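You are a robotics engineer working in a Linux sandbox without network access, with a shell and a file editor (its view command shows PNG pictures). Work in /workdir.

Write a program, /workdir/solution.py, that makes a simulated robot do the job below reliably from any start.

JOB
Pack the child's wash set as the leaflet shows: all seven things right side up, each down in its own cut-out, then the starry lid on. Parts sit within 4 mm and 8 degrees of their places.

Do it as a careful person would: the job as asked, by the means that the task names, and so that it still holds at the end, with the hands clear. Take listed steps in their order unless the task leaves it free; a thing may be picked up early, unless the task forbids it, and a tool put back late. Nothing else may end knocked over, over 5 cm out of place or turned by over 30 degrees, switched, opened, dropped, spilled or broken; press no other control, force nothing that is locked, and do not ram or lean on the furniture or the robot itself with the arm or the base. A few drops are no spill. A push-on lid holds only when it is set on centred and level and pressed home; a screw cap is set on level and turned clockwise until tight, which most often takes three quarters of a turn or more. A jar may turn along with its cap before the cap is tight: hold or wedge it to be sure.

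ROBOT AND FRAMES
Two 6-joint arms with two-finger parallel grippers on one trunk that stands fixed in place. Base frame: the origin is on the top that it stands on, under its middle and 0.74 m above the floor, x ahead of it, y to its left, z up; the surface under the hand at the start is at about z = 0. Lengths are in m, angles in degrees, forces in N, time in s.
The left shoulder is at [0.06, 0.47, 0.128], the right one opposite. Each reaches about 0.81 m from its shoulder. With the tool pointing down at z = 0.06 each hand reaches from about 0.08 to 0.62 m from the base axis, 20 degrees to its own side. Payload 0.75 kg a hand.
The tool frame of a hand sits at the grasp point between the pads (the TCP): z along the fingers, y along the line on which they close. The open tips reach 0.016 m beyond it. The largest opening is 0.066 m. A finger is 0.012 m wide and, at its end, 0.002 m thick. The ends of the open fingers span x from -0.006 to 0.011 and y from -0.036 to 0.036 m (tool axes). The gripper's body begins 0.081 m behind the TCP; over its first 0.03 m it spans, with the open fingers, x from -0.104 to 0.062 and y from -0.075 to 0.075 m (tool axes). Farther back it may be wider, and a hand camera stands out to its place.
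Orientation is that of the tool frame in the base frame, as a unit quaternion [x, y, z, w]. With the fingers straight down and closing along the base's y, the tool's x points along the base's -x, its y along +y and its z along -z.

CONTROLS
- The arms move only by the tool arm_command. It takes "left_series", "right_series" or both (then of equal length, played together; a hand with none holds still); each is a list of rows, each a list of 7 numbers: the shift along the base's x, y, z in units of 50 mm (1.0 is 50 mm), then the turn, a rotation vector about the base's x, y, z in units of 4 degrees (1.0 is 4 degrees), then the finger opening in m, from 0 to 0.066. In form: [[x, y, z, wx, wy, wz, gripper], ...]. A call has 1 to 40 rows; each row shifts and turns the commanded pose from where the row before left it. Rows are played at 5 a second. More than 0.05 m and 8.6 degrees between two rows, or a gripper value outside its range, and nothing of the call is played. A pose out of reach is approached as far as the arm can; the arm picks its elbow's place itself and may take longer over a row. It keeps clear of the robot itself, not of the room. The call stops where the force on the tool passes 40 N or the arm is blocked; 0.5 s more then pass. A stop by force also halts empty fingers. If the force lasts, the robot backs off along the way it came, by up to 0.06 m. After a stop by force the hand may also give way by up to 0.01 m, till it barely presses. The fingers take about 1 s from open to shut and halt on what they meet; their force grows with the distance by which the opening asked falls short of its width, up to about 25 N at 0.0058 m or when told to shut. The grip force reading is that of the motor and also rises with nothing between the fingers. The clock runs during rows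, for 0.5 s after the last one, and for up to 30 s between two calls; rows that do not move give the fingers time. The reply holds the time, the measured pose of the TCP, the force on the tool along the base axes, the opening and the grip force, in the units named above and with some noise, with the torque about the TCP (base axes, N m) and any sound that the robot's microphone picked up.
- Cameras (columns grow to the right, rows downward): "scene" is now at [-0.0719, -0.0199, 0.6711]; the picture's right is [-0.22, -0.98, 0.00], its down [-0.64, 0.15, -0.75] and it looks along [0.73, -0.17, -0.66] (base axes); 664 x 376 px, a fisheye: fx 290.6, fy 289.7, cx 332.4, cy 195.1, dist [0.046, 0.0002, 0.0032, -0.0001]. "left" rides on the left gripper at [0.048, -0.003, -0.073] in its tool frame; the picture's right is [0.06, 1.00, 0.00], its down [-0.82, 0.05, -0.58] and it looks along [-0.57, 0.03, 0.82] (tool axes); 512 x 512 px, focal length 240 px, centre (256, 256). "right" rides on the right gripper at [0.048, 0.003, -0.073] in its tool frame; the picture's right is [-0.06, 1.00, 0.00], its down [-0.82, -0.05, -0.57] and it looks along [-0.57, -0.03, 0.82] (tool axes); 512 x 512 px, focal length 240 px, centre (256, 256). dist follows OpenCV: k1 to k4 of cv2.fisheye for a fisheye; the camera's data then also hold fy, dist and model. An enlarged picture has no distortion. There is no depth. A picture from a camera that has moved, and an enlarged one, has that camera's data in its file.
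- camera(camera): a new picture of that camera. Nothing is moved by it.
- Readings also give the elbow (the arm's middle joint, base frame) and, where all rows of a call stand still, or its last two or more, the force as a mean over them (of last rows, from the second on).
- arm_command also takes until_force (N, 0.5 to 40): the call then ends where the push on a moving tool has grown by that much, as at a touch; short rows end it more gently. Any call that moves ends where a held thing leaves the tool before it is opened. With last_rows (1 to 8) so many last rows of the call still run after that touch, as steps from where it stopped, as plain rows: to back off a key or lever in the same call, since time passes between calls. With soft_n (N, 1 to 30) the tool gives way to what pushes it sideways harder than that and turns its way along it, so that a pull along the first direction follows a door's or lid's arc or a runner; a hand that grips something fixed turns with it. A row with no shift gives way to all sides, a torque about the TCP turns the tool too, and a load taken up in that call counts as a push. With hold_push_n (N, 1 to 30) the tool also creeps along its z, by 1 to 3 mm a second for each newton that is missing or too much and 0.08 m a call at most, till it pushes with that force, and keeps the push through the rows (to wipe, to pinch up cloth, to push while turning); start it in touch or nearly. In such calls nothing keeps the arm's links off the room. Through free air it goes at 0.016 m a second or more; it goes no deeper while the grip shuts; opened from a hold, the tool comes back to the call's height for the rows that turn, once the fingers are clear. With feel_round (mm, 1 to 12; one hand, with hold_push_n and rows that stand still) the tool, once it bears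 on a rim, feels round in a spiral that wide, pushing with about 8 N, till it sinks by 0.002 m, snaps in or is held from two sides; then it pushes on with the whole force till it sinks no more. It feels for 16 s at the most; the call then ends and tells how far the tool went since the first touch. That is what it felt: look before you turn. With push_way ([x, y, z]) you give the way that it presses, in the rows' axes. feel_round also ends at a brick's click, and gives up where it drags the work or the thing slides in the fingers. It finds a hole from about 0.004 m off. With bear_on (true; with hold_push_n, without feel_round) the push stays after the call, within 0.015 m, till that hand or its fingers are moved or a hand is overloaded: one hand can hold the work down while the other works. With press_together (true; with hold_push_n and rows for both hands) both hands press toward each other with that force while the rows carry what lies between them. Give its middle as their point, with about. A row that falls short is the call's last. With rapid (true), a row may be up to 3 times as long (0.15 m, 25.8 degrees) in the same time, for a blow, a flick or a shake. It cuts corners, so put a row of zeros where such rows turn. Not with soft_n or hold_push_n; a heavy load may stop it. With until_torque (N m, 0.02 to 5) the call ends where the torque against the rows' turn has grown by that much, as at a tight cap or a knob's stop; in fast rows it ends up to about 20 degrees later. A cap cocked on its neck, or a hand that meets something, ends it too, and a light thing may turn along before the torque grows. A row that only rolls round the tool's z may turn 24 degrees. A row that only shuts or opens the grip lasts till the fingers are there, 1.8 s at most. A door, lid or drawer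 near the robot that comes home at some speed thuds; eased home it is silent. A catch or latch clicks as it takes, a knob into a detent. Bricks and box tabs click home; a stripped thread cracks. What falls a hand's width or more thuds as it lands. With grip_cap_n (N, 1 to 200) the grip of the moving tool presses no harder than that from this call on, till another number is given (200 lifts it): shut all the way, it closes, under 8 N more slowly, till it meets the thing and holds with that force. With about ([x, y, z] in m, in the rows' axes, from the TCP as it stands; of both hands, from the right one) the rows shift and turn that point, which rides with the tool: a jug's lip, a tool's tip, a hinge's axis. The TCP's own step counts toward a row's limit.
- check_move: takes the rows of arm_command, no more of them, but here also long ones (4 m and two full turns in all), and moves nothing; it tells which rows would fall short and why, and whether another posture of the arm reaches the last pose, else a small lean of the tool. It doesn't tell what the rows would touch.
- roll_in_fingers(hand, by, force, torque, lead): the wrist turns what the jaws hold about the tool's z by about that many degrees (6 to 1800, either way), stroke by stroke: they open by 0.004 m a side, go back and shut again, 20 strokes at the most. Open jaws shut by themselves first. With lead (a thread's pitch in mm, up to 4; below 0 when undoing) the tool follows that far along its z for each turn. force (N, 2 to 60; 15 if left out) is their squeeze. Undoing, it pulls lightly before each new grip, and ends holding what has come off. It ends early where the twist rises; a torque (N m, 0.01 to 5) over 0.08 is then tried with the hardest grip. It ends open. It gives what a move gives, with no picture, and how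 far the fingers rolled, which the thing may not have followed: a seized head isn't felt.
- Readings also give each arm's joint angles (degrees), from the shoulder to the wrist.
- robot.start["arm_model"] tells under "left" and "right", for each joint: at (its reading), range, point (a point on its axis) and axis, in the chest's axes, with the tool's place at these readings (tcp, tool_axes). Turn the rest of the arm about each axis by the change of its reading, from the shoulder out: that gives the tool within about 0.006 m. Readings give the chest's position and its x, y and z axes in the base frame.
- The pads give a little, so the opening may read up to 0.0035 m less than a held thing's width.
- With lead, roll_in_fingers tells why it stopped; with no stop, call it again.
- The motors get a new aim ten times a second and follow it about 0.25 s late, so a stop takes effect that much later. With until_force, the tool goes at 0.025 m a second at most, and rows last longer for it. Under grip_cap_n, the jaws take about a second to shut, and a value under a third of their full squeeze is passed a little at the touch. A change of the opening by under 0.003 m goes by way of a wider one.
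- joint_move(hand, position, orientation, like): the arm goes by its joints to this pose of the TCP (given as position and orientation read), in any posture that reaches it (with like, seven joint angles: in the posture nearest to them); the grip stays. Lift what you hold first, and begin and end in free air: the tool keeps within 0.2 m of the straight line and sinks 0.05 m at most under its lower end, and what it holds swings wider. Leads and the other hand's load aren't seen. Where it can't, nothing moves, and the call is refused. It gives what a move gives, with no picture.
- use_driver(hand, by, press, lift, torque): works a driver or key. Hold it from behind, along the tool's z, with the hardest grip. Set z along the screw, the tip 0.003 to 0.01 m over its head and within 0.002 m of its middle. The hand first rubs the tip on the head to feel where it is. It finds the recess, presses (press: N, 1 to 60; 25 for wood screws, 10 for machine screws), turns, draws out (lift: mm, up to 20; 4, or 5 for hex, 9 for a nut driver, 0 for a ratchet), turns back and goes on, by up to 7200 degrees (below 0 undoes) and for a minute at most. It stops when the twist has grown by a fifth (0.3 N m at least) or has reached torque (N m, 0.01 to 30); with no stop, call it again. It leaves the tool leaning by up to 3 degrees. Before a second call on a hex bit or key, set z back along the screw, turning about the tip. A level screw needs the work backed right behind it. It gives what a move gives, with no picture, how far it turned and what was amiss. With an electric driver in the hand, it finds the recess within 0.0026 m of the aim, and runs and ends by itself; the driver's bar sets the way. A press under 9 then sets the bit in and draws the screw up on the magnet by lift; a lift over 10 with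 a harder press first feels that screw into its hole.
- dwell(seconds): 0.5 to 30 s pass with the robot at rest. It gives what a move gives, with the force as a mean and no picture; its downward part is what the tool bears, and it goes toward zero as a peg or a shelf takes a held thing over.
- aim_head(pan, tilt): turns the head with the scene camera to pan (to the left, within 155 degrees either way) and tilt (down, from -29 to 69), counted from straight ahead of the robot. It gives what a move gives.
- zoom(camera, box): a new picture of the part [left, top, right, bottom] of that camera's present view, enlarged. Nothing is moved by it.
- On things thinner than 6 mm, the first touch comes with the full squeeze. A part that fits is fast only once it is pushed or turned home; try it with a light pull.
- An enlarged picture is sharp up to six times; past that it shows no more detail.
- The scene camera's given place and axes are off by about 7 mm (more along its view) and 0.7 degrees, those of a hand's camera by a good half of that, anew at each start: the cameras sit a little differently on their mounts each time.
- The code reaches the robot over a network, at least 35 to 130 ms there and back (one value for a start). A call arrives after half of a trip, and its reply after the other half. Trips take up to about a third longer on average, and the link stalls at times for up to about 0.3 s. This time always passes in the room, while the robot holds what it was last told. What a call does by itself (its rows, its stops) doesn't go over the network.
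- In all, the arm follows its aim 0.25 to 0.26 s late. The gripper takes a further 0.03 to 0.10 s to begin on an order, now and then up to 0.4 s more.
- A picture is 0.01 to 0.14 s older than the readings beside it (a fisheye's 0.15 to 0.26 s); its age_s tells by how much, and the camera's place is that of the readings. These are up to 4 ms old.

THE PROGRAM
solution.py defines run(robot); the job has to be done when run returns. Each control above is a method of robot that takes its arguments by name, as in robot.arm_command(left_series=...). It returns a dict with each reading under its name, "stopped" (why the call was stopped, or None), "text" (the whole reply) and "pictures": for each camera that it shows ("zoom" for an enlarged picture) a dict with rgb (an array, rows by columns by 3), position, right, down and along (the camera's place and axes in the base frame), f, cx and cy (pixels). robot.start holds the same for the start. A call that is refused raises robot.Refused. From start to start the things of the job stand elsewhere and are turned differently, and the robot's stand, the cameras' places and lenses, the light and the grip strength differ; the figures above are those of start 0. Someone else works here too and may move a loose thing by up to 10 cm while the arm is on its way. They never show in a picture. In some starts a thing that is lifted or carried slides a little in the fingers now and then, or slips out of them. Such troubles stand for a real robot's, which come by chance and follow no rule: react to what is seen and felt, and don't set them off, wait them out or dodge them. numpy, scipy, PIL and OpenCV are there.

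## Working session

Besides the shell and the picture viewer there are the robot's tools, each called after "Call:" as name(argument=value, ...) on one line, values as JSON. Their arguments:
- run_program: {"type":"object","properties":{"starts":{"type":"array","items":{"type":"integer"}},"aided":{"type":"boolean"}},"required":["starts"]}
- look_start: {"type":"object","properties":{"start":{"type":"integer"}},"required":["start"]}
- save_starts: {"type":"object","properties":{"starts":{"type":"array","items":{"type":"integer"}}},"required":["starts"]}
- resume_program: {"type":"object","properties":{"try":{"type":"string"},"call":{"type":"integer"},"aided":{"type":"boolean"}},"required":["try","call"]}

Start 0 reads:
time_s: 0.0
left_position: [0.3699, 0.1929, 0.2132]
left_orientation: [0.003, 1.0, 0.008, -0.009]
left_ft_force: [-0.4, 0.2, 0.3]
left_torque: [-0.01, -0.01, 0.04]
left_opening: 0.0661
left_grasp_force: 0.0
left_joint angles: [41.8, 11.9, 0.0, 77.4, 0.0, 92.0, 41.4]
left_elbow: [0.1517, 0.393, 0.4102]
right_position: [0.337, -0.098, 0.2124]
right_orientation: [-0.005, 1.0, -0.009, -0.007]
right_ft_force: [0.2, -0.1, -0.2]
right_torque: [-0.02, -0.02, 0.01]
right_opening: 0.0661
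right_grasp_force: 0.0
right_joint angles: [53.3, 22.5, 0.0, 61.7, 0.1, 97.1, 52.7]
right_elbow: [0.1633, -0.3309, 0.383]
chest position: [-0.0001, 0.0, 0.1279]
chest axes: [[1.0, -0.0002, 0.0], [0.0002, 1.0, 0.0], [0.0, 0.0, 1.0]]
head pan, tilt: [-12.7, 41.2]
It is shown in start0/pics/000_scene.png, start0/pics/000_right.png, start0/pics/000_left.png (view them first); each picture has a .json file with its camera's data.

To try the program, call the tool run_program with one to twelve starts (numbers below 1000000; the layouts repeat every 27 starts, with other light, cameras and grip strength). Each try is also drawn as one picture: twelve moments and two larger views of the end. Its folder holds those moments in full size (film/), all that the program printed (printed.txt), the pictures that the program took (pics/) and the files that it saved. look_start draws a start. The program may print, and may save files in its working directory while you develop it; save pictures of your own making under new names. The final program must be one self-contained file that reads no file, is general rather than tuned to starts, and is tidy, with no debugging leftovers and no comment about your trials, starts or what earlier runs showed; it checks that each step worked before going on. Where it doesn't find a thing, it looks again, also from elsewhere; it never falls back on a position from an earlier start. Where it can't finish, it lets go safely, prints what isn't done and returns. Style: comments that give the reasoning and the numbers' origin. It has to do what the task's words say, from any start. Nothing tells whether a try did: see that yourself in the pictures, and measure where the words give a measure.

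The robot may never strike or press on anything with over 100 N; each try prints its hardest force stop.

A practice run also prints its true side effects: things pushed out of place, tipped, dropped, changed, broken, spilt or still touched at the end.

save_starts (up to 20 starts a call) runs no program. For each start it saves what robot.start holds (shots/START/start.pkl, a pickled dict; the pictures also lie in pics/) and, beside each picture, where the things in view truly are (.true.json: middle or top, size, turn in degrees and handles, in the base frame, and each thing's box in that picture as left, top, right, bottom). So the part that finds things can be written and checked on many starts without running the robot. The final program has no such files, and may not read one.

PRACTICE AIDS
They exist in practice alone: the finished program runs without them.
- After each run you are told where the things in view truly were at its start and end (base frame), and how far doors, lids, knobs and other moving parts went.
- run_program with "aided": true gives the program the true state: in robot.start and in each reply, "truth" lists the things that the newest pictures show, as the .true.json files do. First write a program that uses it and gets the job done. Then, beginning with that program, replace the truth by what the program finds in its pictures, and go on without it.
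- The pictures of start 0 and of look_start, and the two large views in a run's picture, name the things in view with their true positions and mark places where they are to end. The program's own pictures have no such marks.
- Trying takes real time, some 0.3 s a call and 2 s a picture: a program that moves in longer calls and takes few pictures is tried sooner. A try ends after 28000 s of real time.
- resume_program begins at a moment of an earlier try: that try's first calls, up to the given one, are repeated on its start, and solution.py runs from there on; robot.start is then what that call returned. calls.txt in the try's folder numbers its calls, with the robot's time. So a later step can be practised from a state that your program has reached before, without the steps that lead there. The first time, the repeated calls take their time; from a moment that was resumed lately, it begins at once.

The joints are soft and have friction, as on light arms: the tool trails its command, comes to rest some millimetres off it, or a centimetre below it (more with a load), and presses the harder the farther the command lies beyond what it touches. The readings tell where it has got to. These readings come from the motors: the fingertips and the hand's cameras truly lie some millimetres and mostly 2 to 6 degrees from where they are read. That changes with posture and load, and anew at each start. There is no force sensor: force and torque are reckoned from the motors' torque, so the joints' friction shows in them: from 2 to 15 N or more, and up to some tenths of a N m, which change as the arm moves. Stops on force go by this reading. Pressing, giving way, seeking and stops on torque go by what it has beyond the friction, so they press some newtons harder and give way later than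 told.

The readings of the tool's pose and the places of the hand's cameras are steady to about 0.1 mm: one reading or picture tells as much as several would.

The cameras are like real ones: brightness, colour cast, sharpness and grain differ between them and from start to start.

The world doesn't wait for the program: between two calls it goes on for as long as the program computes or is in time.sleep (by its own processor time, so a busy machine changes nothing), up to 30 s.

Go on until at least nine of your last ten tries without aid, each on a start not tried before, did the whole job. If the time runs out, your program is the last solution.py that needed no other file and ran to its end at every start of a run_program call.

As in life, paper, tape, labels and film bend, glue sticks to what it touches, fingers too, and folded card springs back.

```bash
cd /workdir; ls -laR . | head -50; cat start0/pics/*.json; nproc; python3 -c "import cv2, scipy, numpy; print(cv2.__version__, scipy.__version__, numpy.__version__)"; pip list 2>/dev/null
```

```text
.:
total 16
drwxr-xr-x  4 agent agent 4096 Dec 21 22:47 .
drwxr-xr-x 22 root  root  4096 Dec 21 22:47 ..
drwxr-xr-x  2 agent agent 4096 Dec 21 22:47 pics
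drwxr-xr-x  3 agent agent 4096 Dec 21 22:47 start0

./pics:
total 8
drwxr-xr-x 2 agent agent 4096 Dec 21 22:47 .
drwxr-xr-x 4 agent agent 4096 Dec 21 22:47 ..

./start0:
total 12
drwxr-xr-x 3 agent agent 4096 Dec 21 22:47 .
drwxr-xr-x 4 agent agent 4096 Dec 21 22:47 ..
drwxr-xr-x 2 agent agent 4096 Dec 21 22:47 pics

./start0/pics:
total 1024
drwxr-xr-x 2 agent agent   4096 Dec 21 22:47 .
drwxr-xr-x 3 agent agent   4096 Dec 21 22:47 ..
-rw-r--r-- 1 agent agent    197 Jan  1  1970 000_left.json
-rw-r--r-- 1 agent agent 337840 Jan  1  1970 000_left.png
-rw-r--r-- 1 agent agent    201 Jan  1  1970 000_right.json
-rw-r--r-- 1 agent agent 355244 Jan  1  1970 000_right.png
-rw-r--r-- 1 agent agent    276 Jan  1  1970 000_scene.json
-rw-r--r-- 1 agent agent 330888 Jan  1  1970 000_scene.png
{"position": [0.3237, 0.1895, 0.2864], "right": [-0.0534, 0.9984, 0.0164], "down": [0.826, 0.0349, 0.5627], "along": [0.5612, 0.0436, -0.8264], "f": 239.9, "cx": 256.0, "cy": 256.0, "age_s": 0.049}{"position": [0.2906, -0.0937, 0.2873], "right": [0.0512, 0.9985, -0.0176], "down": [0.8247, -0.0323, 0.5646], "along": [0.5632, -0.0434, -0.8252], "f": 239.9, "cx": 256.0, "cy": 256.0, "age_s": 0.021}{"position": [-0.0719, -0.0199, 0.6711], "right": [-0.2205, -0.9754, 0.0], "down": [-0.6426, 0.1453, -0.7523], "along": [0.7338, -0.1659, -0.6588], "f": 290.6, "cx": 332.4, "cy": 195.1, "fy": 289.7, "dist": [0.046, 0.0002, 0.0032, -0.0001], "model": "fisheye", "age_s": 0.234}2
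4.12.0 1.16.1 2.3.5
```

View /workdir/start0/pics/000_scene.png

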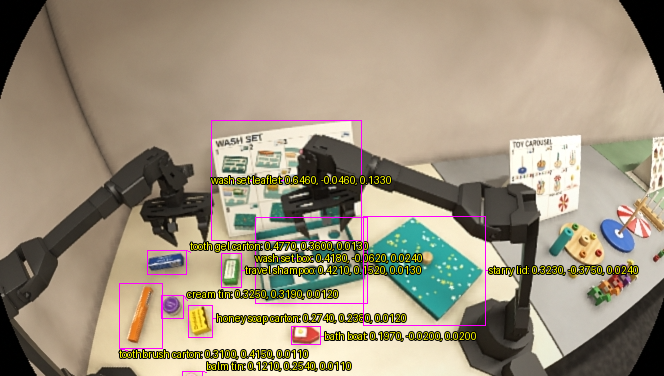

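View /workdir/start0/pics/000_right.png

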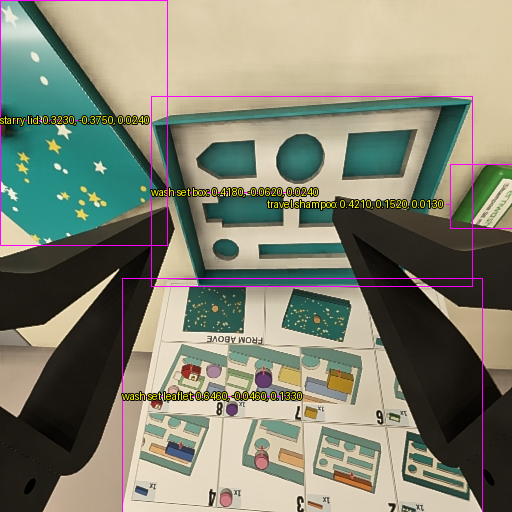

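View /workdir/start0/pics/000_left.png

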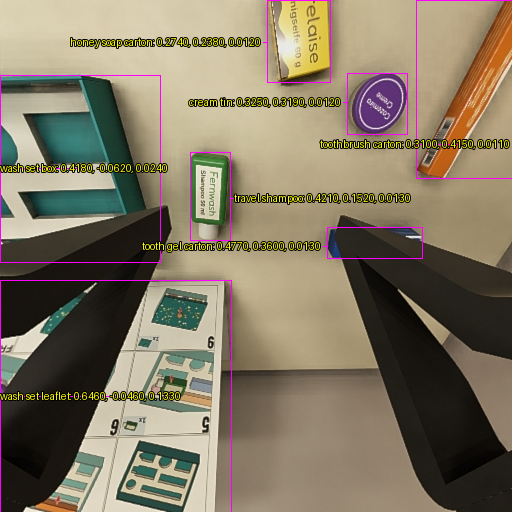

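Call:
save_starts(starts=[0,1,2,3,4,5,6,7,8,9,10,11,12,13,14,15,16,17,18,19])

```text
shots/0: start.pkl, pics/000_scene.true.json, pics/000_right.true.json, pics/000_left.true.json
shots/1: start.pkl, pics/000_scene.true.json, pics/000_right.true.json, pics/000_left.true.json
shots/2: start.pkl, pics/000_scene.true.json, pics/000_right.true.json, pics/000_left.true.json
shots/3: start.pkl, pics/000_scene.true.json, pics/000_right.true.json, pics/000_left.true.json
shots/4: start.pkl, pics/000_scene.true.json, pics/000_right.true.json, pics/000_left.true.json
shots/5: start.pkl, pics/000_scene.true.json, pics/000_right.true.json, pics/000_left.true.json
shots/6: start.pkl, pics/000_scene.true.json, pics/000_right.true.json, pics/000_left.true.json
shots/7: start.pkl, pics/000_scene.true.json, pics/000_right.true.json, pics/000_left.true.json
shots/8: start.pkl, pics/000_scene.true.json, pics/000_right.true.json, pics/000_left.true.json
shots/9: start.pkl, pics/000_scene.true.json, pics/000_right.true.json, pics/000_left.true.json
shots/10: start.pkl, pics/000_scene.true.json, pics/000_right.true.json, pics/000_left.true.json
shots/11: start.pkl, pics/000_scene.true.json, pics/000_right.true.json, pics/000_left.true.json
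shots/12: start.pkl, pics/000_scene.true.json, pics/000_right.true.json, pics/000_left.true.json
shots/13: start.pkl, pics/000_scene.true.json, pics/000_right.true.json, pics/000_left.true.json
shots/14: start.pkl, pics/000_scene.true.json, pics/000_right.true.json, pics/000_left.true.json
shots/15: start.pkl, pics/000_scene.true.json, pics/000_right.true.json, pics/000_left.true.json
shots/16: start.pkl, pics/000_scene.true.json, pics/000_right.true.json, pics/000_left.true.json
shots/17: start.pkl, pics/000_scene.true.json, pics/000_right.true.json, pics/000_left.true.json
shots/18: start.pkl, pics/000_scene.true.json, pics/000_right.true.json, pics/000_left.true.json
shots/19: start.pkl, pics/000_scene.true.json, pics/000_right.true.json, pics/000_left.true.json
```

Call:
save_starts(starts=[20,21,22,23,24,25,26])

```text
shots/20: start.pkl, pics/000_scene.true.json, pics/000_right.true.json, pics/000_left.true.json
shots/21: start.pkl, pics/000_scene.true.json, pics/000_right.true.json, pics/000_left.true.json
shots/22: start.pkl, pics/000_scene.true.json, pics/000_right.true.json, pics/000_left.true.json
shots/23: start.pkl, pics/000_scene.true.json, pics/000_right.true.json, pics/000_left.true.json
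shots/24: start.pkl, pics/000_scene.true.json, pics/000_right.true.json, pics/000_left.true.json
shots/25: start.pkl, pics/000_scene.true.json, pics/000_right.true.json, pics/000_left.true.json
shots/26: start.pkl, pics/000_scene.true.json, pics/000_right.true.json, pics/000_left.true.json
```

```bash
cd /workdir; ls shots/0 shots/0/pics; cat shots/0/pics/000_scene.true.json; python3 -c "
import pickle
d=pickle.load(open('shots/0/start.pkl','rb'))
for k,v in d.items():
    if k=='pictures':
        for c,p in v.items(): print(c,{a:(b if a!='rgb' else b.shape) for a,b in p.items()})
    else: print(k,repr(v))
"
```

```text
shots/0:
pics
start.pkl

shots/0/pics:
000_left.json
000_left.png
000_left.true.json
000_right.json
000_right.png
000_right.true.json
000_scene.json
000_scene.png
000_scene.true.json
{"time_s": 0.0, "things": [{"name": "wash set box", "centre": [0.418, -0.062, 0.024], "size": [0.266, 0.201, 0.048], "yaw": -87.0, "tilt": 0, "foot_top_z": [0.0, 0.048], "box": [255, 217, 367, 303]}, {"name": "toothbrush carton", "centre": [0.31, 0.415, 0.011], "size": [0.16, 0.022, 0.022], "yaw": 171.0, "tilt": 0, "foot_top_z": [0.0, 0.022], "box": [119, 283, 162, 348]}, {"name": "balm tin", "centre": [0.121, 0.254, 0.011], "size": [0.034, 0.034, 0.022], "yaw": -151.0, "tilt": 0, "foot_top_z": [0.0, 0.022], "box": [182, 371, 202, 391]}, {"name": "tooth gel carton", "centre": [0.477, 0.36, 0.013], "size": [0.108, 0.03, 0.026], "yaw": -88.0, "tilt": 0, "foot_top_z": [0.0, 0.026], "box": [147, 250, 186, 274]}, {"name": "travel shampoo", "centre": [0.421, 0.152, 0.013], "size": [0.096, 0.04, 0.026], "yaw": -6.0, "tilt": 0, "foot_top_z": [0.0, 0.026], "box": [221, 253, 241, 287]}, {"name": "honey soap carton", "centre": [0.274, 0.238, 0.012], "size": [0.062, 0.044, 0.024], "yaw":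 13.0, "tilt": 0, "foot_top_z": [0.0, 0.024], "box": [188, 305, 212, 337]}, {"name": "cream tin", "centre": [0.325, 0.319, 0.012], "size": [0.048, 0.048, 0.024], "yaw": -117.0, "tilt": 0, "foot_top_z": [0.0, 0.024], "box": [161, 295, 183, 318]}, {"name": "bath boat", "centre": [0.197, -0.02, 0.02], "size": [0.062, 0.036, 0.039], "yaw": -106.0, "tilt": 0, "foot_top_z": [0.0, 0.039], "box": [291, 326, 320, 344]}, {"name": "starry lid", "centre": [0.323, -0.375, 0.024], "size": [0.275, 0.21, 0.047], "yaw": -155.0, "tilt": 0, "foot_top_z": [0.0, 0.047], "box": [363, 216, 485, 325]}, {"name": "wash set leaflet", "centre": [0.646, -0.046, 0.133], "size": [0.42, 0.193, 0.265], "yaw": -89.0, "tilt": 0, "foot_top_z": [0.0, 0.265], "box": [211, 120, 361, 240]}]}stopped None
text 'time_s: 0.0\nleft_position: [0.3699, 0.1929, 0.2132]\nleft_orientation: [0.003, 1.0, 0.008, -0.009]\nleft_ft_force: [-0.4, 0.2, 0.3]\nleft_torque: [-0.01, -0.01, 0.04]\nleft_opening: 0.0661\nleft_grasp_force: 0.0\nleft_joint angles: [41.8, 11.9, 0.0, 77.4, 0.0, 92.0, 41.4]\nleft_elbow: [0.1517, 0.393, 0.4102]\nright_position: [0.337, -0.098, 0.2124]\nright_orientation: [-0.005, 1.0, -0.009, -0.007]\nright_ft_force: [0.2, -0.1, -0.2]\nright_torque: [-0.02, -0.02, 0.01]\nright_opening: 0.0661\nright_grasp_force: 0.0\nright_joint angles: [53.3, 22.5, 0.0, 61.7, 0.1, 97.1, 52.7]\nright_elbow: [0.1633, -0.3309, 0.383]\nchest position: [-0.0001, 0.0, 0.1279]\nchest axes: [[1.0, -0.0002, 0.0], [0.0002, 1.0, 0.0], [0.0, 0.0, 1.0]]\nhead pan, tilt: [-12.7, 41.2]'
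time_s 0.0
left_position [0.3699, 0.1929, 0.2132]
left_orientation [0.003, 1.0, 0.008, -0.009]
left_ft_force [-0.4, 0.2, 0.3]
left_torque [-0.01, -0.01, 0.04]
left_opening 0.0661
left_grasp_force 0.0
left_joint angles [41.8, 11.9, 0.0, 77.4, 0.0, 92.0, 41.4]
left_elbow [0.1517, 0.393, 0.4102]
right_position [0.337, -0.098, 0.2124]
right_orientation [-0.005, 1.0, -0.009, -0.007]
right_ft_force [0.2, -0.1, -0.2]
right_torque [-0.02, -0.02, 0.01]
right_opening 0.0661
right_grasp_force 0.0
right_joint angles [53.3, 22.5, 0.0, 61.7, 0.1, 97.1, 52.7]
right_elbow [0.1633, -0.3309, 0.383]
chest position [-0.0001, 0.0, 0.1279]
chest axes [[1.0, -0.0002, 0.0], [0.0002, 1.0, 0.0], [0.0, 0.0, 1.0]]
head pan, tilt [-12.7, 41.2]
scene {'position': array([-0.0719, -0.0199,  0.6711]), 'right': array([-0.2205, -0.9754,  0.    ]), 'down': array([-0.6426,  0.1453, -0.7523]), 'along': array([ 0.7338, -0.1659, -0.6588]), 'f': 290.6, 'cx': 332.4, 'cy': 195.1, 'fy': 289.7, 'dist': array([ 0.046 ,  0.0002,  0.0032, -0.0001]), 'model': 'fisheye', 'age_s': 0.234, 'rgb': (376, 664, 3)}
right {'position': array([ 0.2906, -0.0937,  0.2873]), 'right': array([ 0.0512,  0.9985, -0.0176]), 'down': array([ 0.8247, -0.0323,  0.5646]), 'along': array([ 0.5632, -0.0434, -0.8252]), 'f': 239.9, 'cx': 256.0, 'cy': 256.0, 'age_s': 0.021, 'rgb': (512, 512, 3)}
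left {'position': array([0.3237, 0.1895, 0.2864]), 'right': array([-0.0534,  0.9984,  0.0164]), 'down': array([0.826 , 0.0349, 0.5627]), 'along': array([ 0.5612,  0.0436, -0.8264]), 'f': 239.9, 'cx': 256.0, 'cy': 256.0, 'age_s': 0.049, 'rgb': (512, 512, 3)}
arm_model {'left': {'at': [41.79, 11.93, 0.0, 77.42, 0.01, 91.98, 41.41], 'range': [[-175.0, 175.0], [-104.0, 70.0], [0.0, 0.0], [2.0, 178.0], [-175.0, 175.0], [-105.0, 126.0], [-175.0, 175.0]], 'point': [[0.06, 0.47, -0.048], [0.06, 0.47, 0.0], [0.06, 0.47, 0.0], [0.1497, 0.3898, 0.2812], [0.2988, 0.2566, 0.2835], [0.3734, 0.1899, 0.2847], [0.3715, 0.1916, 0.1799]], 'axis': [[0.0, 0.0, -1.0], [0.6664, 0.7456, 0.0], [0.0, 0.0, 0.0], [0.6664, 0.7456, 0.0], [-0.7456, 0.6663, -0.0114], [0.6664, 0.7456, -0.0002], [0.0175, -0.0153, 0.9997]], 'slides': [False, False, False, False, False, False, False], 'tcp': [0.3699, 0.193, 0.085], 'tool_axes': [[-0.9998, 0.0057, 0.0168], [0.0059, 0.9999, 0.0152], [-0.0167, 0.0153, -0.9997]]}, 'right': {'at': [53.29, 22.54, 0.0, 61.74, 0.11, 97.05, 52.73], 'range': [[-175.0, 175.0], [-104.0, 70.0], [0.0, 0.0], [2.0, 178.0], [-175.0, 175.0], [-105.0, 126.0], [-175.0, 175.0]], 'point': [[0.06, -0.47, -0.048], [0.06, -0.47, 0.0], [0.06, -0.47, 0.0], [0.1616, -0.3337, 0.2543], [0.2806, -0.1742, 0.2742], [0.34, -0.0944, 0.2842], [0.3384, -0.0962, 0.1795]], 'axis': [[0.0, 0.0, 1.0], [-0.8017, 0.5977, 0.0], [0.0, 0.0, 0.0], [-0.8017, 0.5977, 0.0], [0.5948, 0.7977, 0.0997], [-0.8018, 0.5976, 0.0019], [-0.0154, -0.0174, -0.9997]], 'slides': [False, False, False, False, False, False, False], 'tcp': [0.337, -0.0979, 0.0845], 'tool_axes': [[-0.9999, -0.009, 0.0147], [-0.0093, 0.9998, -0.0173], [-0.0146, -0.0174, -0.9997]]}}
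```

```bash
cd /workdir; mkdir -p tmp; python3 -c "
import cv2,numpy as np
for g in range(3):
    ims=[cv2.imread(f'shots/{i}/pics/000_scene.png') for i in range(g*9,g*9+9)]
    for i,m in enumerate(ims): cv2.putText(m,str(g*9+i),(300,30),0,1,(0,0,255),2)
    cv2.imwrite(f'tmp/m{g}.png',np.vstack([np.hstack(ims[r*3:r*3+3]) for r in range(3)]))
"
```

```text
(no output)
```

View /workdir/tmp/m0.png

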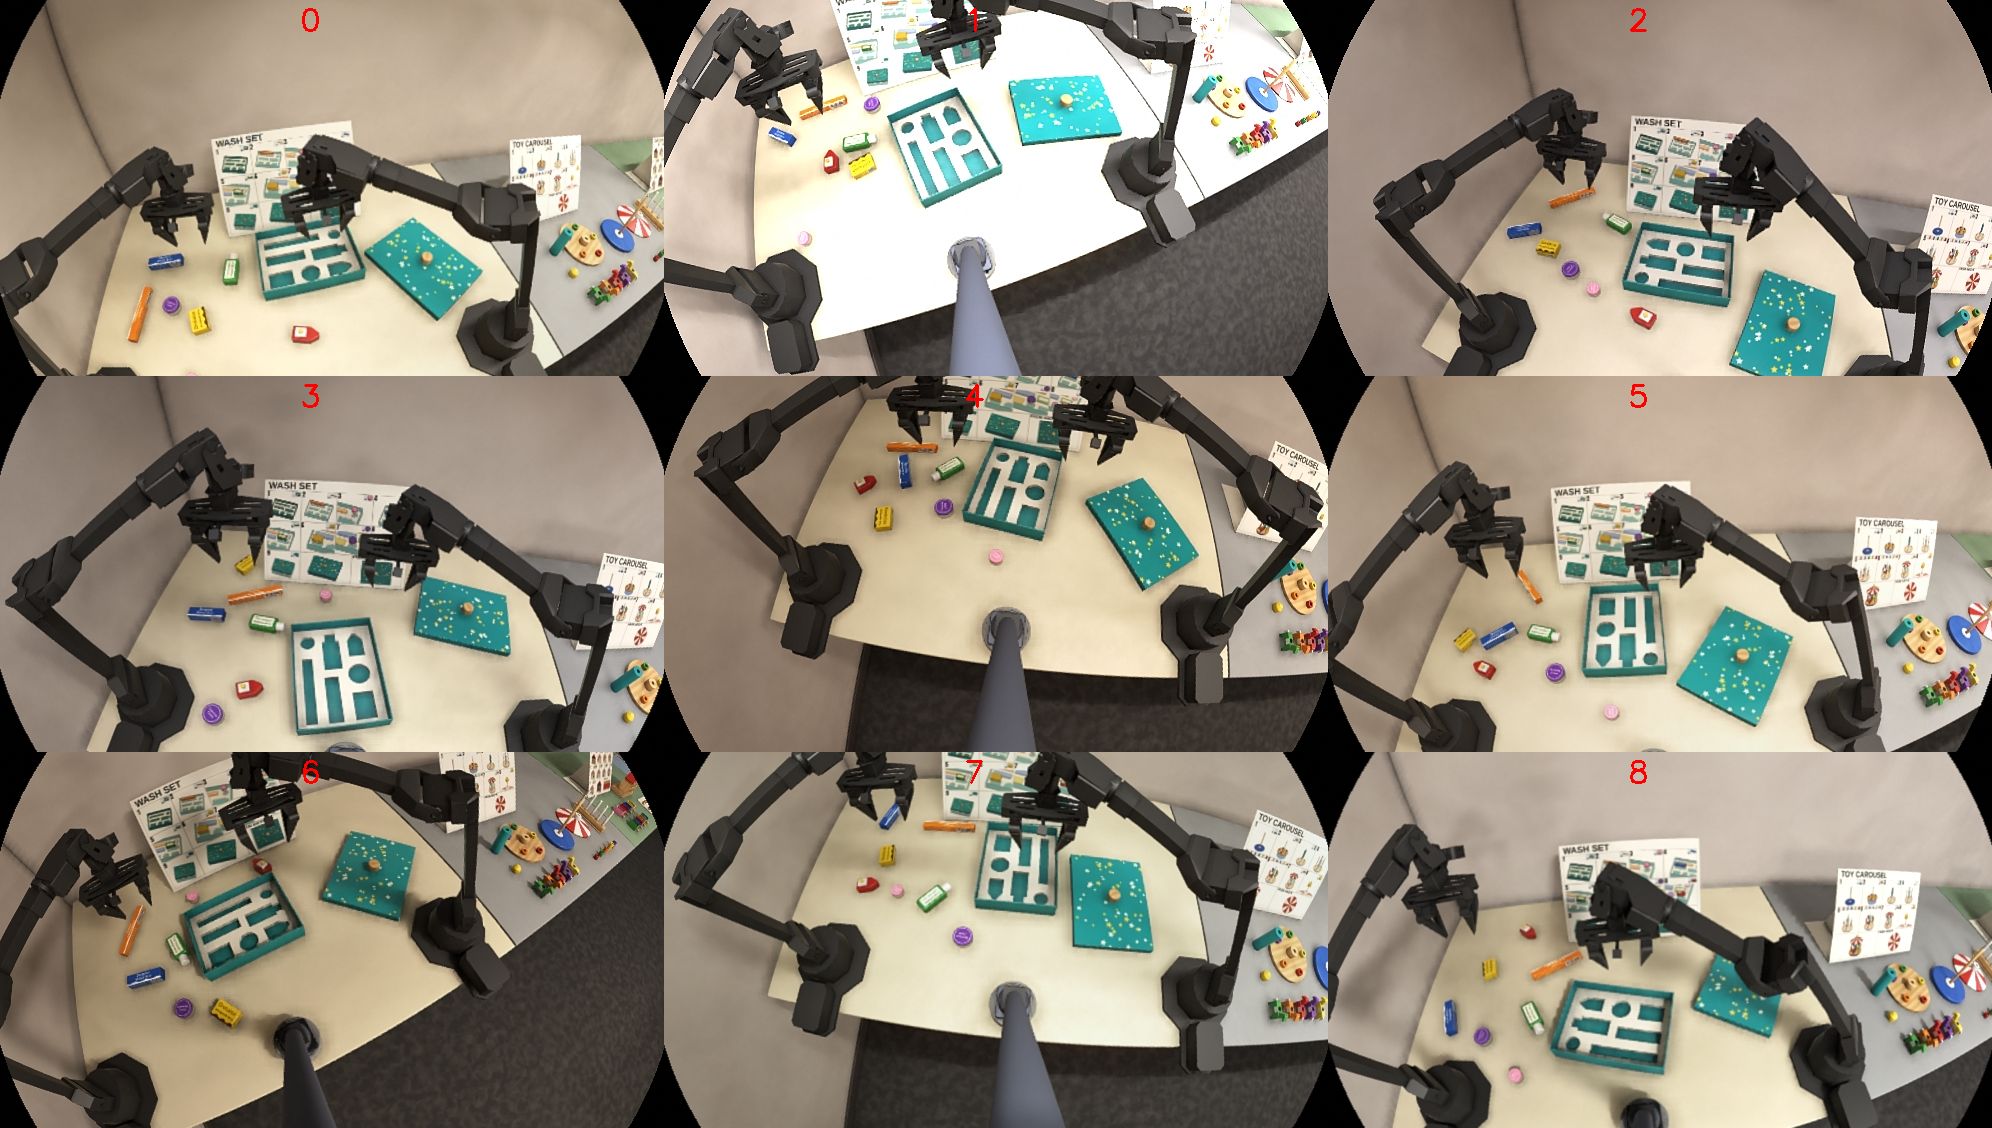

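View /workdir/tmp/m1.png

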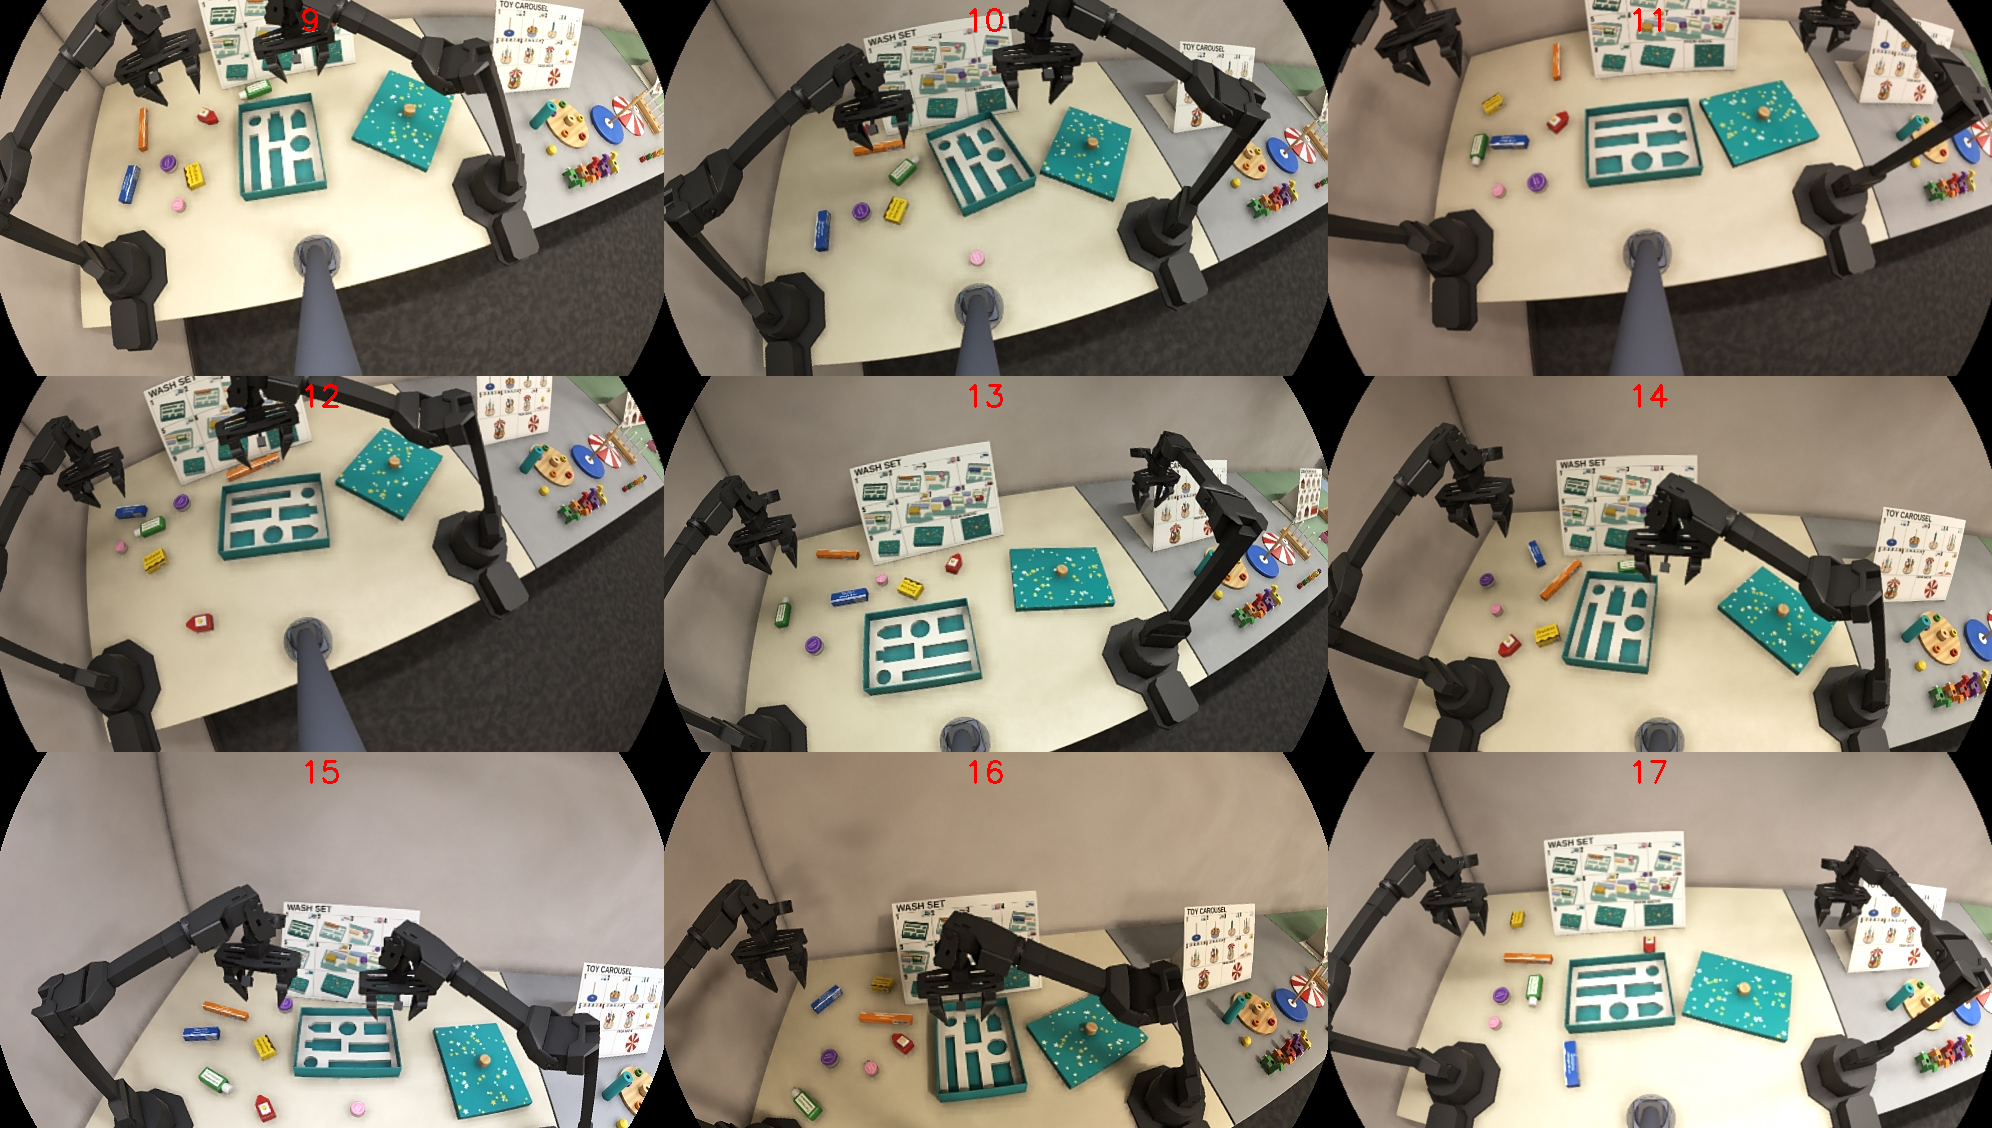

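View /workdir/tmp/m2.png

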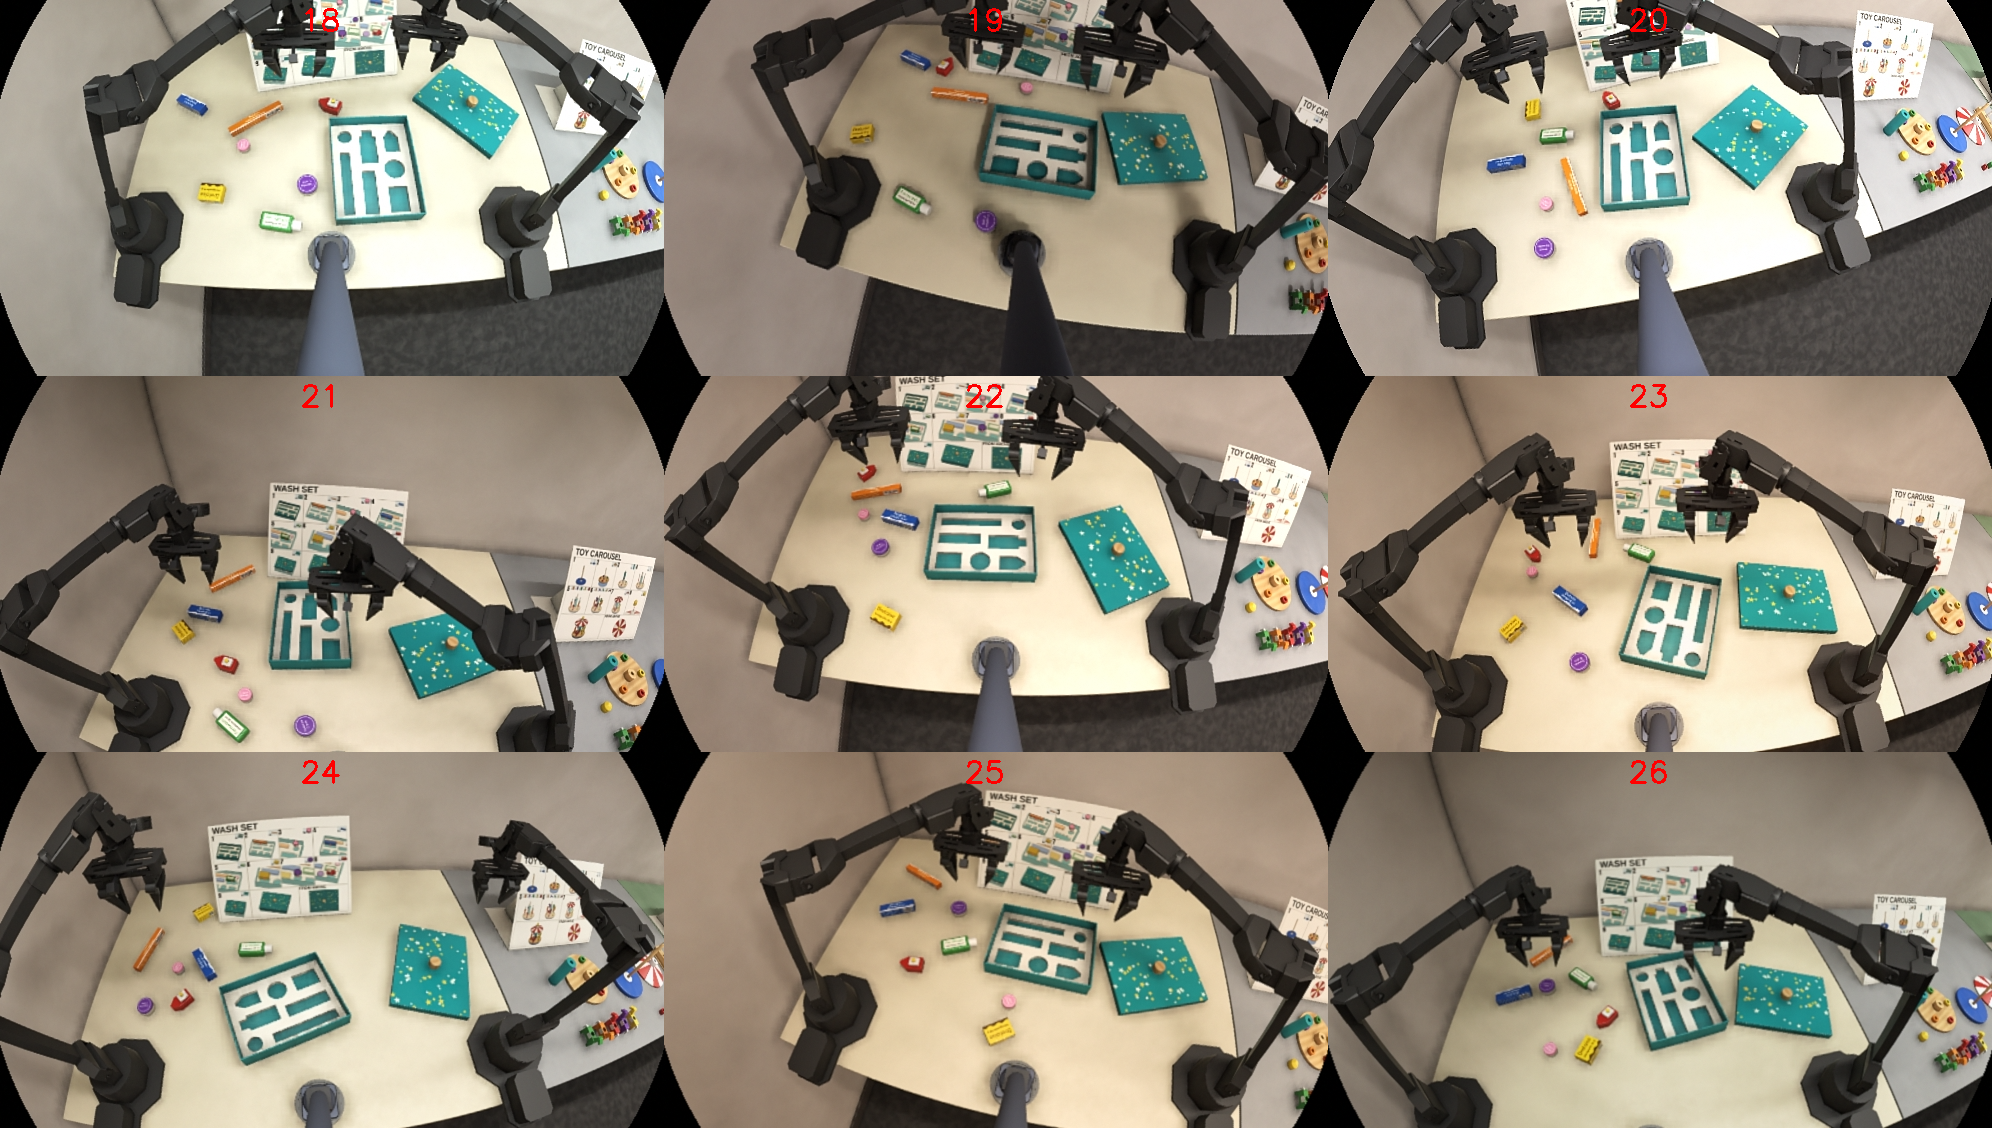

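```bash
cd /workdir; python3 -c "
import json,pickle
for i in range(27):
    th={}
    for c in ['scene','left','right']:
        for t in json.load(open(f'shots/{i}/pics/000_{c}.true.json'))['things']: th[t['name']]=t
    d=pickle.load(open(f'shots/{i}/start.pkl','rb'))
    print('==',i,d['head pan, tilt'],d['left_position'],d['right_position'])
    print('  '+' | '.join(f\"{n[:9]} {t['centre'][0]:.2f},{t['centre'][1]:.2f},{t['yaw']:.0f}\"+(f\" T{t['tilt']}\" if t['tilt'] else '') for n,t in th.items()))
s=set()
for i in range(27):
    for c in ['scene','left','right']:
        for t in json.load(open(f'shots/{i}/pics/000_{c}.true.json'))['things']: s.add((t['name'],tuple(t['size']),tuple(t['foot_top_z']),tuple(k for k in t if k not in ('name','size','centre','yaw','tilt','box','foot_top_z'))))
for x in sorted(s): print(x)
"
```

```text
== 0 [-12.7, 41.2] [0.3699, 0.1929, 0.2132] [0.337, -0.098, 0.2124]
  wash set  0.42,-0.06,-87 | toothbrus 0.31,0.41,171 | balm tin 0.12,0.25,-151 | tooth gel 0.48,0.36,-88 | travel sh 0.42,0.15,-6 | honey soa 0.27,0.24,13 | cream tin 0.33,0.32,-117 | bath boat 0.20,-0.02,-106 | starry li 0.32,-0.38,-155 | wash set  0.65,-0.05,-89
== 1 [-19.9, 68.6] [0.2892, 0.2048, 0.2802] [0.3348, -0.1089, 0.2125]
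  wash set  0.30,-0.02,7 | toothbrus 0.57,0.30,-92 | balm tin 0.18,0.39,147 | tooth gel 0.53,0.45,-131 | travel sh 0.39,0.19,-98 | honey soa 0.32,0.20,99 | cream tin 0.51,0.14,179 | bath boat 0.36,0.28,-3 | starry li 0.31,-0.36,-101 | wash set  0.66,-0.04,-91
== 2 [11.6, 42.4] [0.3738, 0.3149, 0.2566] [0.2857, -0.0338, 0.2621]
  wash set  0.37,0.06,90 | toothbrus 0.56,0.46,129 | balm tin 0.24,0.26,17 | tooth gel 0.38,0.55,116 | travel sh 0.47,0.27,67 | honey soa 0.33,0.44,-89 | cream tin 0.28,0.34,162 | bath boat 0.20,0.12,73 | starry li 0.22,-0.23,-16 | wash set  0.65,0.06,-86
== 3 [6.4, 45.9] [0.2712, 0.2285, 0.3215] [0.3452, -0.066, 0.212]
  wash set  0.21,0.04,13 | toothbrus 0.43,0.30,-67 | balm tin 0.45,0.10,115 | tooth gel 0.34,0.42,-84 | travel sh 0.33,0.24,-94 | honey soa 0.54,0.36,148 | cream tin 0.07,0.30,-123 | bath boat 0.15,0.23,-68 | starry li 0.42,-0.31,78 | wash set  0.59,0.08,-89
== 4 [7.6, 68.8] [0.3084, 0.1734, 0.2433] [0.3317, -0.1172, 0.2134]
  wash set  0.38,0.02,-9 | toothbrus 0.50,0.34,90 | balm tin 0.17,0.04,56 | tooth gel 0.41,0.34,-159 | travel sh 0.42,0.21,134 | honey soa 0.25,0.35,-167 | cream tin 0.29,0.19,12 | bath boat 0.36,0.44,-51 | starry li 0.31,-0.33,33 | wash set  0.65,0.05,-90
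== 5 [-4.0, 44.9] [0.3175, 0.274, 0.307] [0.3481, -0.047, 0.2114]
  wash set  0.37,0.05,180 | toothbrus 0.55,0.37,-142 | balm tin 0.14,0.09,5 | tooth gel 0.36,0.42,-56 | travel sh 0.36,0.28,-104 | honey soa 0.34,0.53,143 | cream tin 0.24,0.23,-98 | bath boat 0.25,0.44,71 | starry li 0.25,-0.23,143 | wash set  0.66,0.06,-91
== 6 [-27.8, 64.8] [0.368, 0.1963, 0.2122] [0.3323, -0.1172, 0.2448]
  wash set  0.33,0.00,-89 | toothbrus 0.50,0.32,-33 | balm tin 0.50,0.10,-79 | tooth gel 0.32,0.30,-102 | travel sh 0.35,0.19,-170 | honey soa 0.13,0.12,-147 | cream tin 0.19,0.22,-112 | bath boat 0.50,-0.11,23 | starry li 0.32,-0.39,-47 | wash set  0.66,-0.05,-89
== 7 [6.8, 68.8] [0.3067, 0.2849, 0.2625] [0.2864, -0.0206, 0.2114]
  wash set  0.37,0.01,180 | toothbrus 0.51,0.24,89 | balm tin 0.27,0.33,69 | tooth gel 0.56,0.44,-14 | travel sh 0.26,0.22,-40 | honey soa 0.39,0.40,13 | cream tin 0.15,0.13,85 | bath boat 0.29,0.43,-79 | starry li 0.30,-0.23,-179 | wash set  0.65,0.05,-89
== 8 [-7.5, 48.8] [0.3068, 0.3268, 0.3293] [0.2871, 0.0061, 0.2118]
  wash set  0.24,0.05,75 | toothbrus 0.46,0.22,116 | balm tin 0.12,0.30,-37 | tooth gel 0.29,0.54,-159 | travel sh 0.28,0.27,-151 | honey soa 0.46,0.44,-161 | cream tin 0.23,0.41,-10 | bath boat 0.61,0.34,-129 | starry li 0.33,-0.32,-33 | wash set  0.64,-0.02,-92
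== 9 [-12.9, 68.8] [0.3032, 0.1832, 0.2822] [0.3479, -0.0469, 0.2118]
  wash set  0.30,0.03,-4 | toothbrus 0.49,0.44,5 | balm tin 0.20,0.32,-107 | tooth gel 0.30,0.48,-15 | travel sh 0.51,0.08,101 | honey soa 0.28,0.27,-170 | cream tin 0.33,0.34,175 | bath boat 0.46,0.22,-128 | starry li 0.32,-0.32,140 | wash set  0.66,-0.03,-90
== 10 [-13.3, 60.4] [0.3326, 0.1188, 0.2128] [0.3049, -0.1791, 0.2778]
  wash set  0.38,-0.07,13 | toothbrus 0.51,0.20,85 | balm tin 0.11,-0.02,-171 | tooth gel 0.27,0.37,178 | travel sh 0.40,0.13,-49 | honey soa 0.28,0.16,151 | cream tin 0.29,0.25,-161 | bath boat 0.58,0.26,164 | starry li 0.35,-0.39,-38 | wash set  0.65,-0.03,-90
== 11 [-8.2, 68.8] [0.2822, 0.3095, 0.3396] [0.3943, -0.4699, 0.202]
  wash set  0.28,-0.02,-91 | toothbrus 0.62,0.21,4 | balm tin 0.20,0.35,115 | tooth gel 0.34,0.34,-100 | travel sh 0.33,0.43,176 | honey soa 0.49,0.41,119 | cream tin 0.20,0.24,17 | bath boat 0.38,0.19,-46 | starry li 0.31,-0.34,-78 | wash set  0.61,-0.12,-92 | centre co 0.23,-0.84,-90
== 12 [-21.9, 67.7] [0.415, 0.3059, 0.213] [0.3473, -0.0549, 0.2107]
  wash set  0.33,-0.03,-105 | toothbrus 0.53,-0.02,-86 | balm tin 0.43,0.42,-67 | tooth gel 0.55,0.38,68 | travel sh 0.45,0.32,87 | honey soa 0.34,0.31,-83 | cream tin 0.49,0.20,-49 | bath boat 0.13,0.22,80 | starry li 0.36,-0.39,-56 | wash set  0.66,-0.01,-91
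== 13 [-17.3, 49.9] [0.3822, 0.3067, 0.2515] [0.3895, -0.6216, 0.2046]
  wash set  0.24,0.05,86 | toothbrus 0.64,0.29,70 | balm tin 0.48,0.14,-43 | tooth gel 0.44,0.24,-93 | travel sh 0.44,0.46,-1 | honey soa 0.43,0.06,50 | cream tin 0.31,0.34,-61 | bath boat 0.48,-0.08,-35 | starry li 0.35,-0.36,76 | centre co 0.23,-0.84,-90 | carousel  0.46,-0.94,-90
== 14 [1.4, 50.2] [0.298, 0.3374, 0.3291] [0.2871, -0.0118, 0.2114]
  wash set  0.30,0.12,-3 | toothbrus 0.43,0.30,149 | balm tin 0.31,0.47,93 | tooth gel 0.54,0.41,-145 | travel sh 0.49,0.09,-76 | honey soa 0.25,0.29,-65 | cream tin 0.42,0.55,99 | bath boat 0.20,0.40,146 | starry li 0.32,-0.32,43 | wash set  0.64,0.11,-87
== 15 [6.9, 35.8] [0.2968, 0.1939, 0.2816] [0.3455, -0.0627, 0.2115]
  wash set  0.40,0.04,96 | toothbrus 0.46,0.42,-98 | balm tin 0.21,-0.01,-29 | tooth gel 0.36,0.46,-75 | travel sh 0.23,0.35,-108 | honey soa 0.35,0.26,40 | cream tin 0.52,0.24,-5 | bath boat 0.18,0.21,36 | starry li 0.35,-0.34,8 | wash set  0.66,0.06,-90
== 16 [-10.8, 39.0] [0.3251, 0.3244, 0.307] [0.2857, -0.0189, 0.2122]
  wash set  0.33,-0.04,-1 | toothbrus 0.46,0.21,80 | balm tin 0.30,0.23,29 | tooth gel 0.55,0.41,-42 | travel sh 0.20,0.40,51 | honey soa 0.60,0.23,-108 | cream tin 0.33,0.35,99 | bath boat 0.37,0.15,47 | starry li 0.31,-0.34,106 | wash set  0.60,-0.06,-90
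== 17 [-1.9, 49.4] [0.3215, 0.3881, 0.2686] [0.3951, -0.4704, 0.2022]
  wash set  0.32,0.08,-85 | toothbrus 0.44,0.37,-93 | balm tin 0.22,0.41,-98 | tooth gel 0.12,0.18,-171 | travel sh 0.33,0.32,-174 | honey soa 0.61,0.45,-171 | cream tin 0.31,0.41,115 | bath boat 0.48,-0.00,179 | starry li 0.31,-0.25,70 | centre co 0.23,-0.74,-90 | carousel  0.46,-0.83,-90
== 18 [-0.9, 68.8] [0.3451, 0.0691, 0.2122] [0.369, -0.1942, 0.2133]
  wash set  0.21,-0.10,3 | toothbrus 0.37,0.20,-57 | balm tin 0.28,0.22,1 | tooth gel 0.44,0.41,59 | travel sh 0.08,0.11,-99 | honey soa 0.15,0.29,84 | cream tin 0.17,0.05,101 | bath boat 0.41,0.00,65 | starry li 0.42,-0.41,-134 | wash set  0.60,0.02,-81
== 19 [12.2, 68.8] [0.3231, 0.1415, 0.2127] [0.2726, -0.0925, 0.2641]
  wash set  0.26,-0.01,-89 | toothbrus 0.40,0.24,-90 | balm tin 0.46,0.06,-7 | tooth gel 0.53,0.42,-113 | travel sh 0.07,0.27,-106 | honey soa 0.23,0.48,-74 | cream tin 0.06,0.09,-174 | bath boat 0.51,0.31,-17 | starry li 0.35,-0.32,105 | wash set  0.60,0.03,-90
== 20 [-11.9, 67.6] [0.3062, 0.1775, 0.2725] [0.3457, -0.0623, 0.2118]
  wash set  0.26,-0.03,-6 | toothbrus 0.22,0.15,12 | balm tin 0.18,0.22,-132 | tooth gel 0.33,0.33,87 | travel sh 0.38,0.18,-100 | honey soa 0.50,0.26,180 | cream tin 0.08,0.23,-95 | bath boat 0.47,0.03,23 | starry li 0.29,-0.34,124 | wash set  0.64,-0.12,-84
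== 21 [5.6, 44.1] [0.3127, 0.3393, 0.2479] [0.2865, 0.0002, 0.211]
  wash set  0.39,0.11,8 | toothbrus 0.54,0.39,-48 | balm tin 0.16,0.23,-75 | tooth gel 0.38,0.43,-95 | travel sh 0.08,0.25,61 | honey soa 0.31,0.47,55 | cream tin 0.10,0.08,29 | bath boat 0.23,0.31,82 | starry li 0.34,-0.27,110 | wash set  0.65,0.06,-92
== 22 [1.8, 63.5] [0.3365, 0.2484, 0.2752] [0.3444, -0.0708, 0.2331]
  wash set  0.30,0.04,-89 | toothbrus 0.48,0.39,100 | balm tin 0.39,0.40,73 | tooth gel 0.37,0.28,-107 | travel sh 0.48,0.02,109 | honey soa 0.09,0.26,-112 | cream tin 0.28,0.32,126 | bath boat 0.57,0.44,-41 | starry li 0.28,-0.30,-159 | wash set  0.67,0.11,-91
== 23 [-2.3, 51.4] [0.3084, 0.1741, 0.2635] [0.3299, -0.1231, 0.2463]
  wash set  0.26,-0.05,164 | toothbrus 0.57,0.18,-179 | balm tin 0.43,0.36,-164 | tooth gel 0.33,0.23,-128 | travel sh 0.50,0.04,62 | honey soa 0.24,0.38,-39 | cream tin 0.15,0.18,119 | bath boat 0.50,0.38,-135 | starry li 0.32,-0.36,-99 | wash set  0.66,-0.09,-89
== 24 [-5.3, 52.5] [0.2927, 0.3003, 0.3341] [0.3948, -0.47, 0.2023]
  wash set  0.24,0.07,110 | toothbrus 0.46,0.50,-16 | balm tin 0.38,0.38,-21 | tooth gel 0.39,0.30,34 | travel sh 0.43,0.15,-92 | honey soa 0.60,0.34,126 | cream tin 0.26,0.45,95 | bath boat 0.27,0.35,134 | starry li 0.32,-0.33,-19 | centre co 0.23,-0.74,-90 | carousel  0.46,-0.83,-90
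== 25 [13.0, 56.2] [0.3762, 0.1812, 0.2126] [0.3372, -0.0984, 0.2112]
  wash set  0.36,-0.01,-92 | toothbrus 0.56,0.42,64 | balm tin 0.19,0.05,-146 | tooth gel 0.41,0.44,-65 | travel sh 0.32,0.22,-64 | honey soa 0.11,0.06,126 | cream tin 0.44,0.25,-73 | bath boat 0.23,0.32,99 | starry li 0.35,-0.32,107 | wash set  0.65,0.02,-90
== 26 [-4.7, 44.2] [0.3623, 0.2075, 0.2136] [0.3214, -0.1432, 0.2139]
  wash set  0.39,-0.09,12 | toothbrus 0.60,0.28,-47 | balm tin 0.25,0.23,-126 | tooth gel 0.42,0.37,108 | travel sh 0.47,0.16,-130 | honey soa 0.24,0.14,-27 | cream tin 0.45,0.27,-98 | bath boat 0.34,0.09,139 | starry li 0.35,-0.41,-108 | wash set  0.66,-0.10,-90
('balm tin', (0.034, 0.034, 0.022), (0.0, 0.022), ())
('bath boat', (0.062, 0.036, 0.039), (0.0, 0.039), ())
('carousel leaflet', (0.42, 0.193, 0.265), (0.0, 0.265), ())
('centre column', (0.036, 0.034, 0.104), (0.0, 0.104), ())
('cream tin', (0.048, 0.048, 0.024), (0.0, 0.024), ())
('honey soap carton', (0.062, 0.044, 0.024), (0.0, 0.024), ())
('starry lid', (0.275, 0.21, 0.047), (0.0, 0.047), ())
('tooth gel carton', (0.108, 0.03, 0.026), (0.0, 0.026), ())
('toothbrush carton', (0.16, 0.022, 0.022), (0.0, 0.022), ())
('travel shampoo', (0.096, 0.04, 0.026), (0.0, 0.026), ())
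('wash set box', (0.266, 0.201, 0.048), (0.0, 0.048), ())
('wash set leaflet', (0.42, 0.193, 0.265), (0.0, 0.265), ())
```

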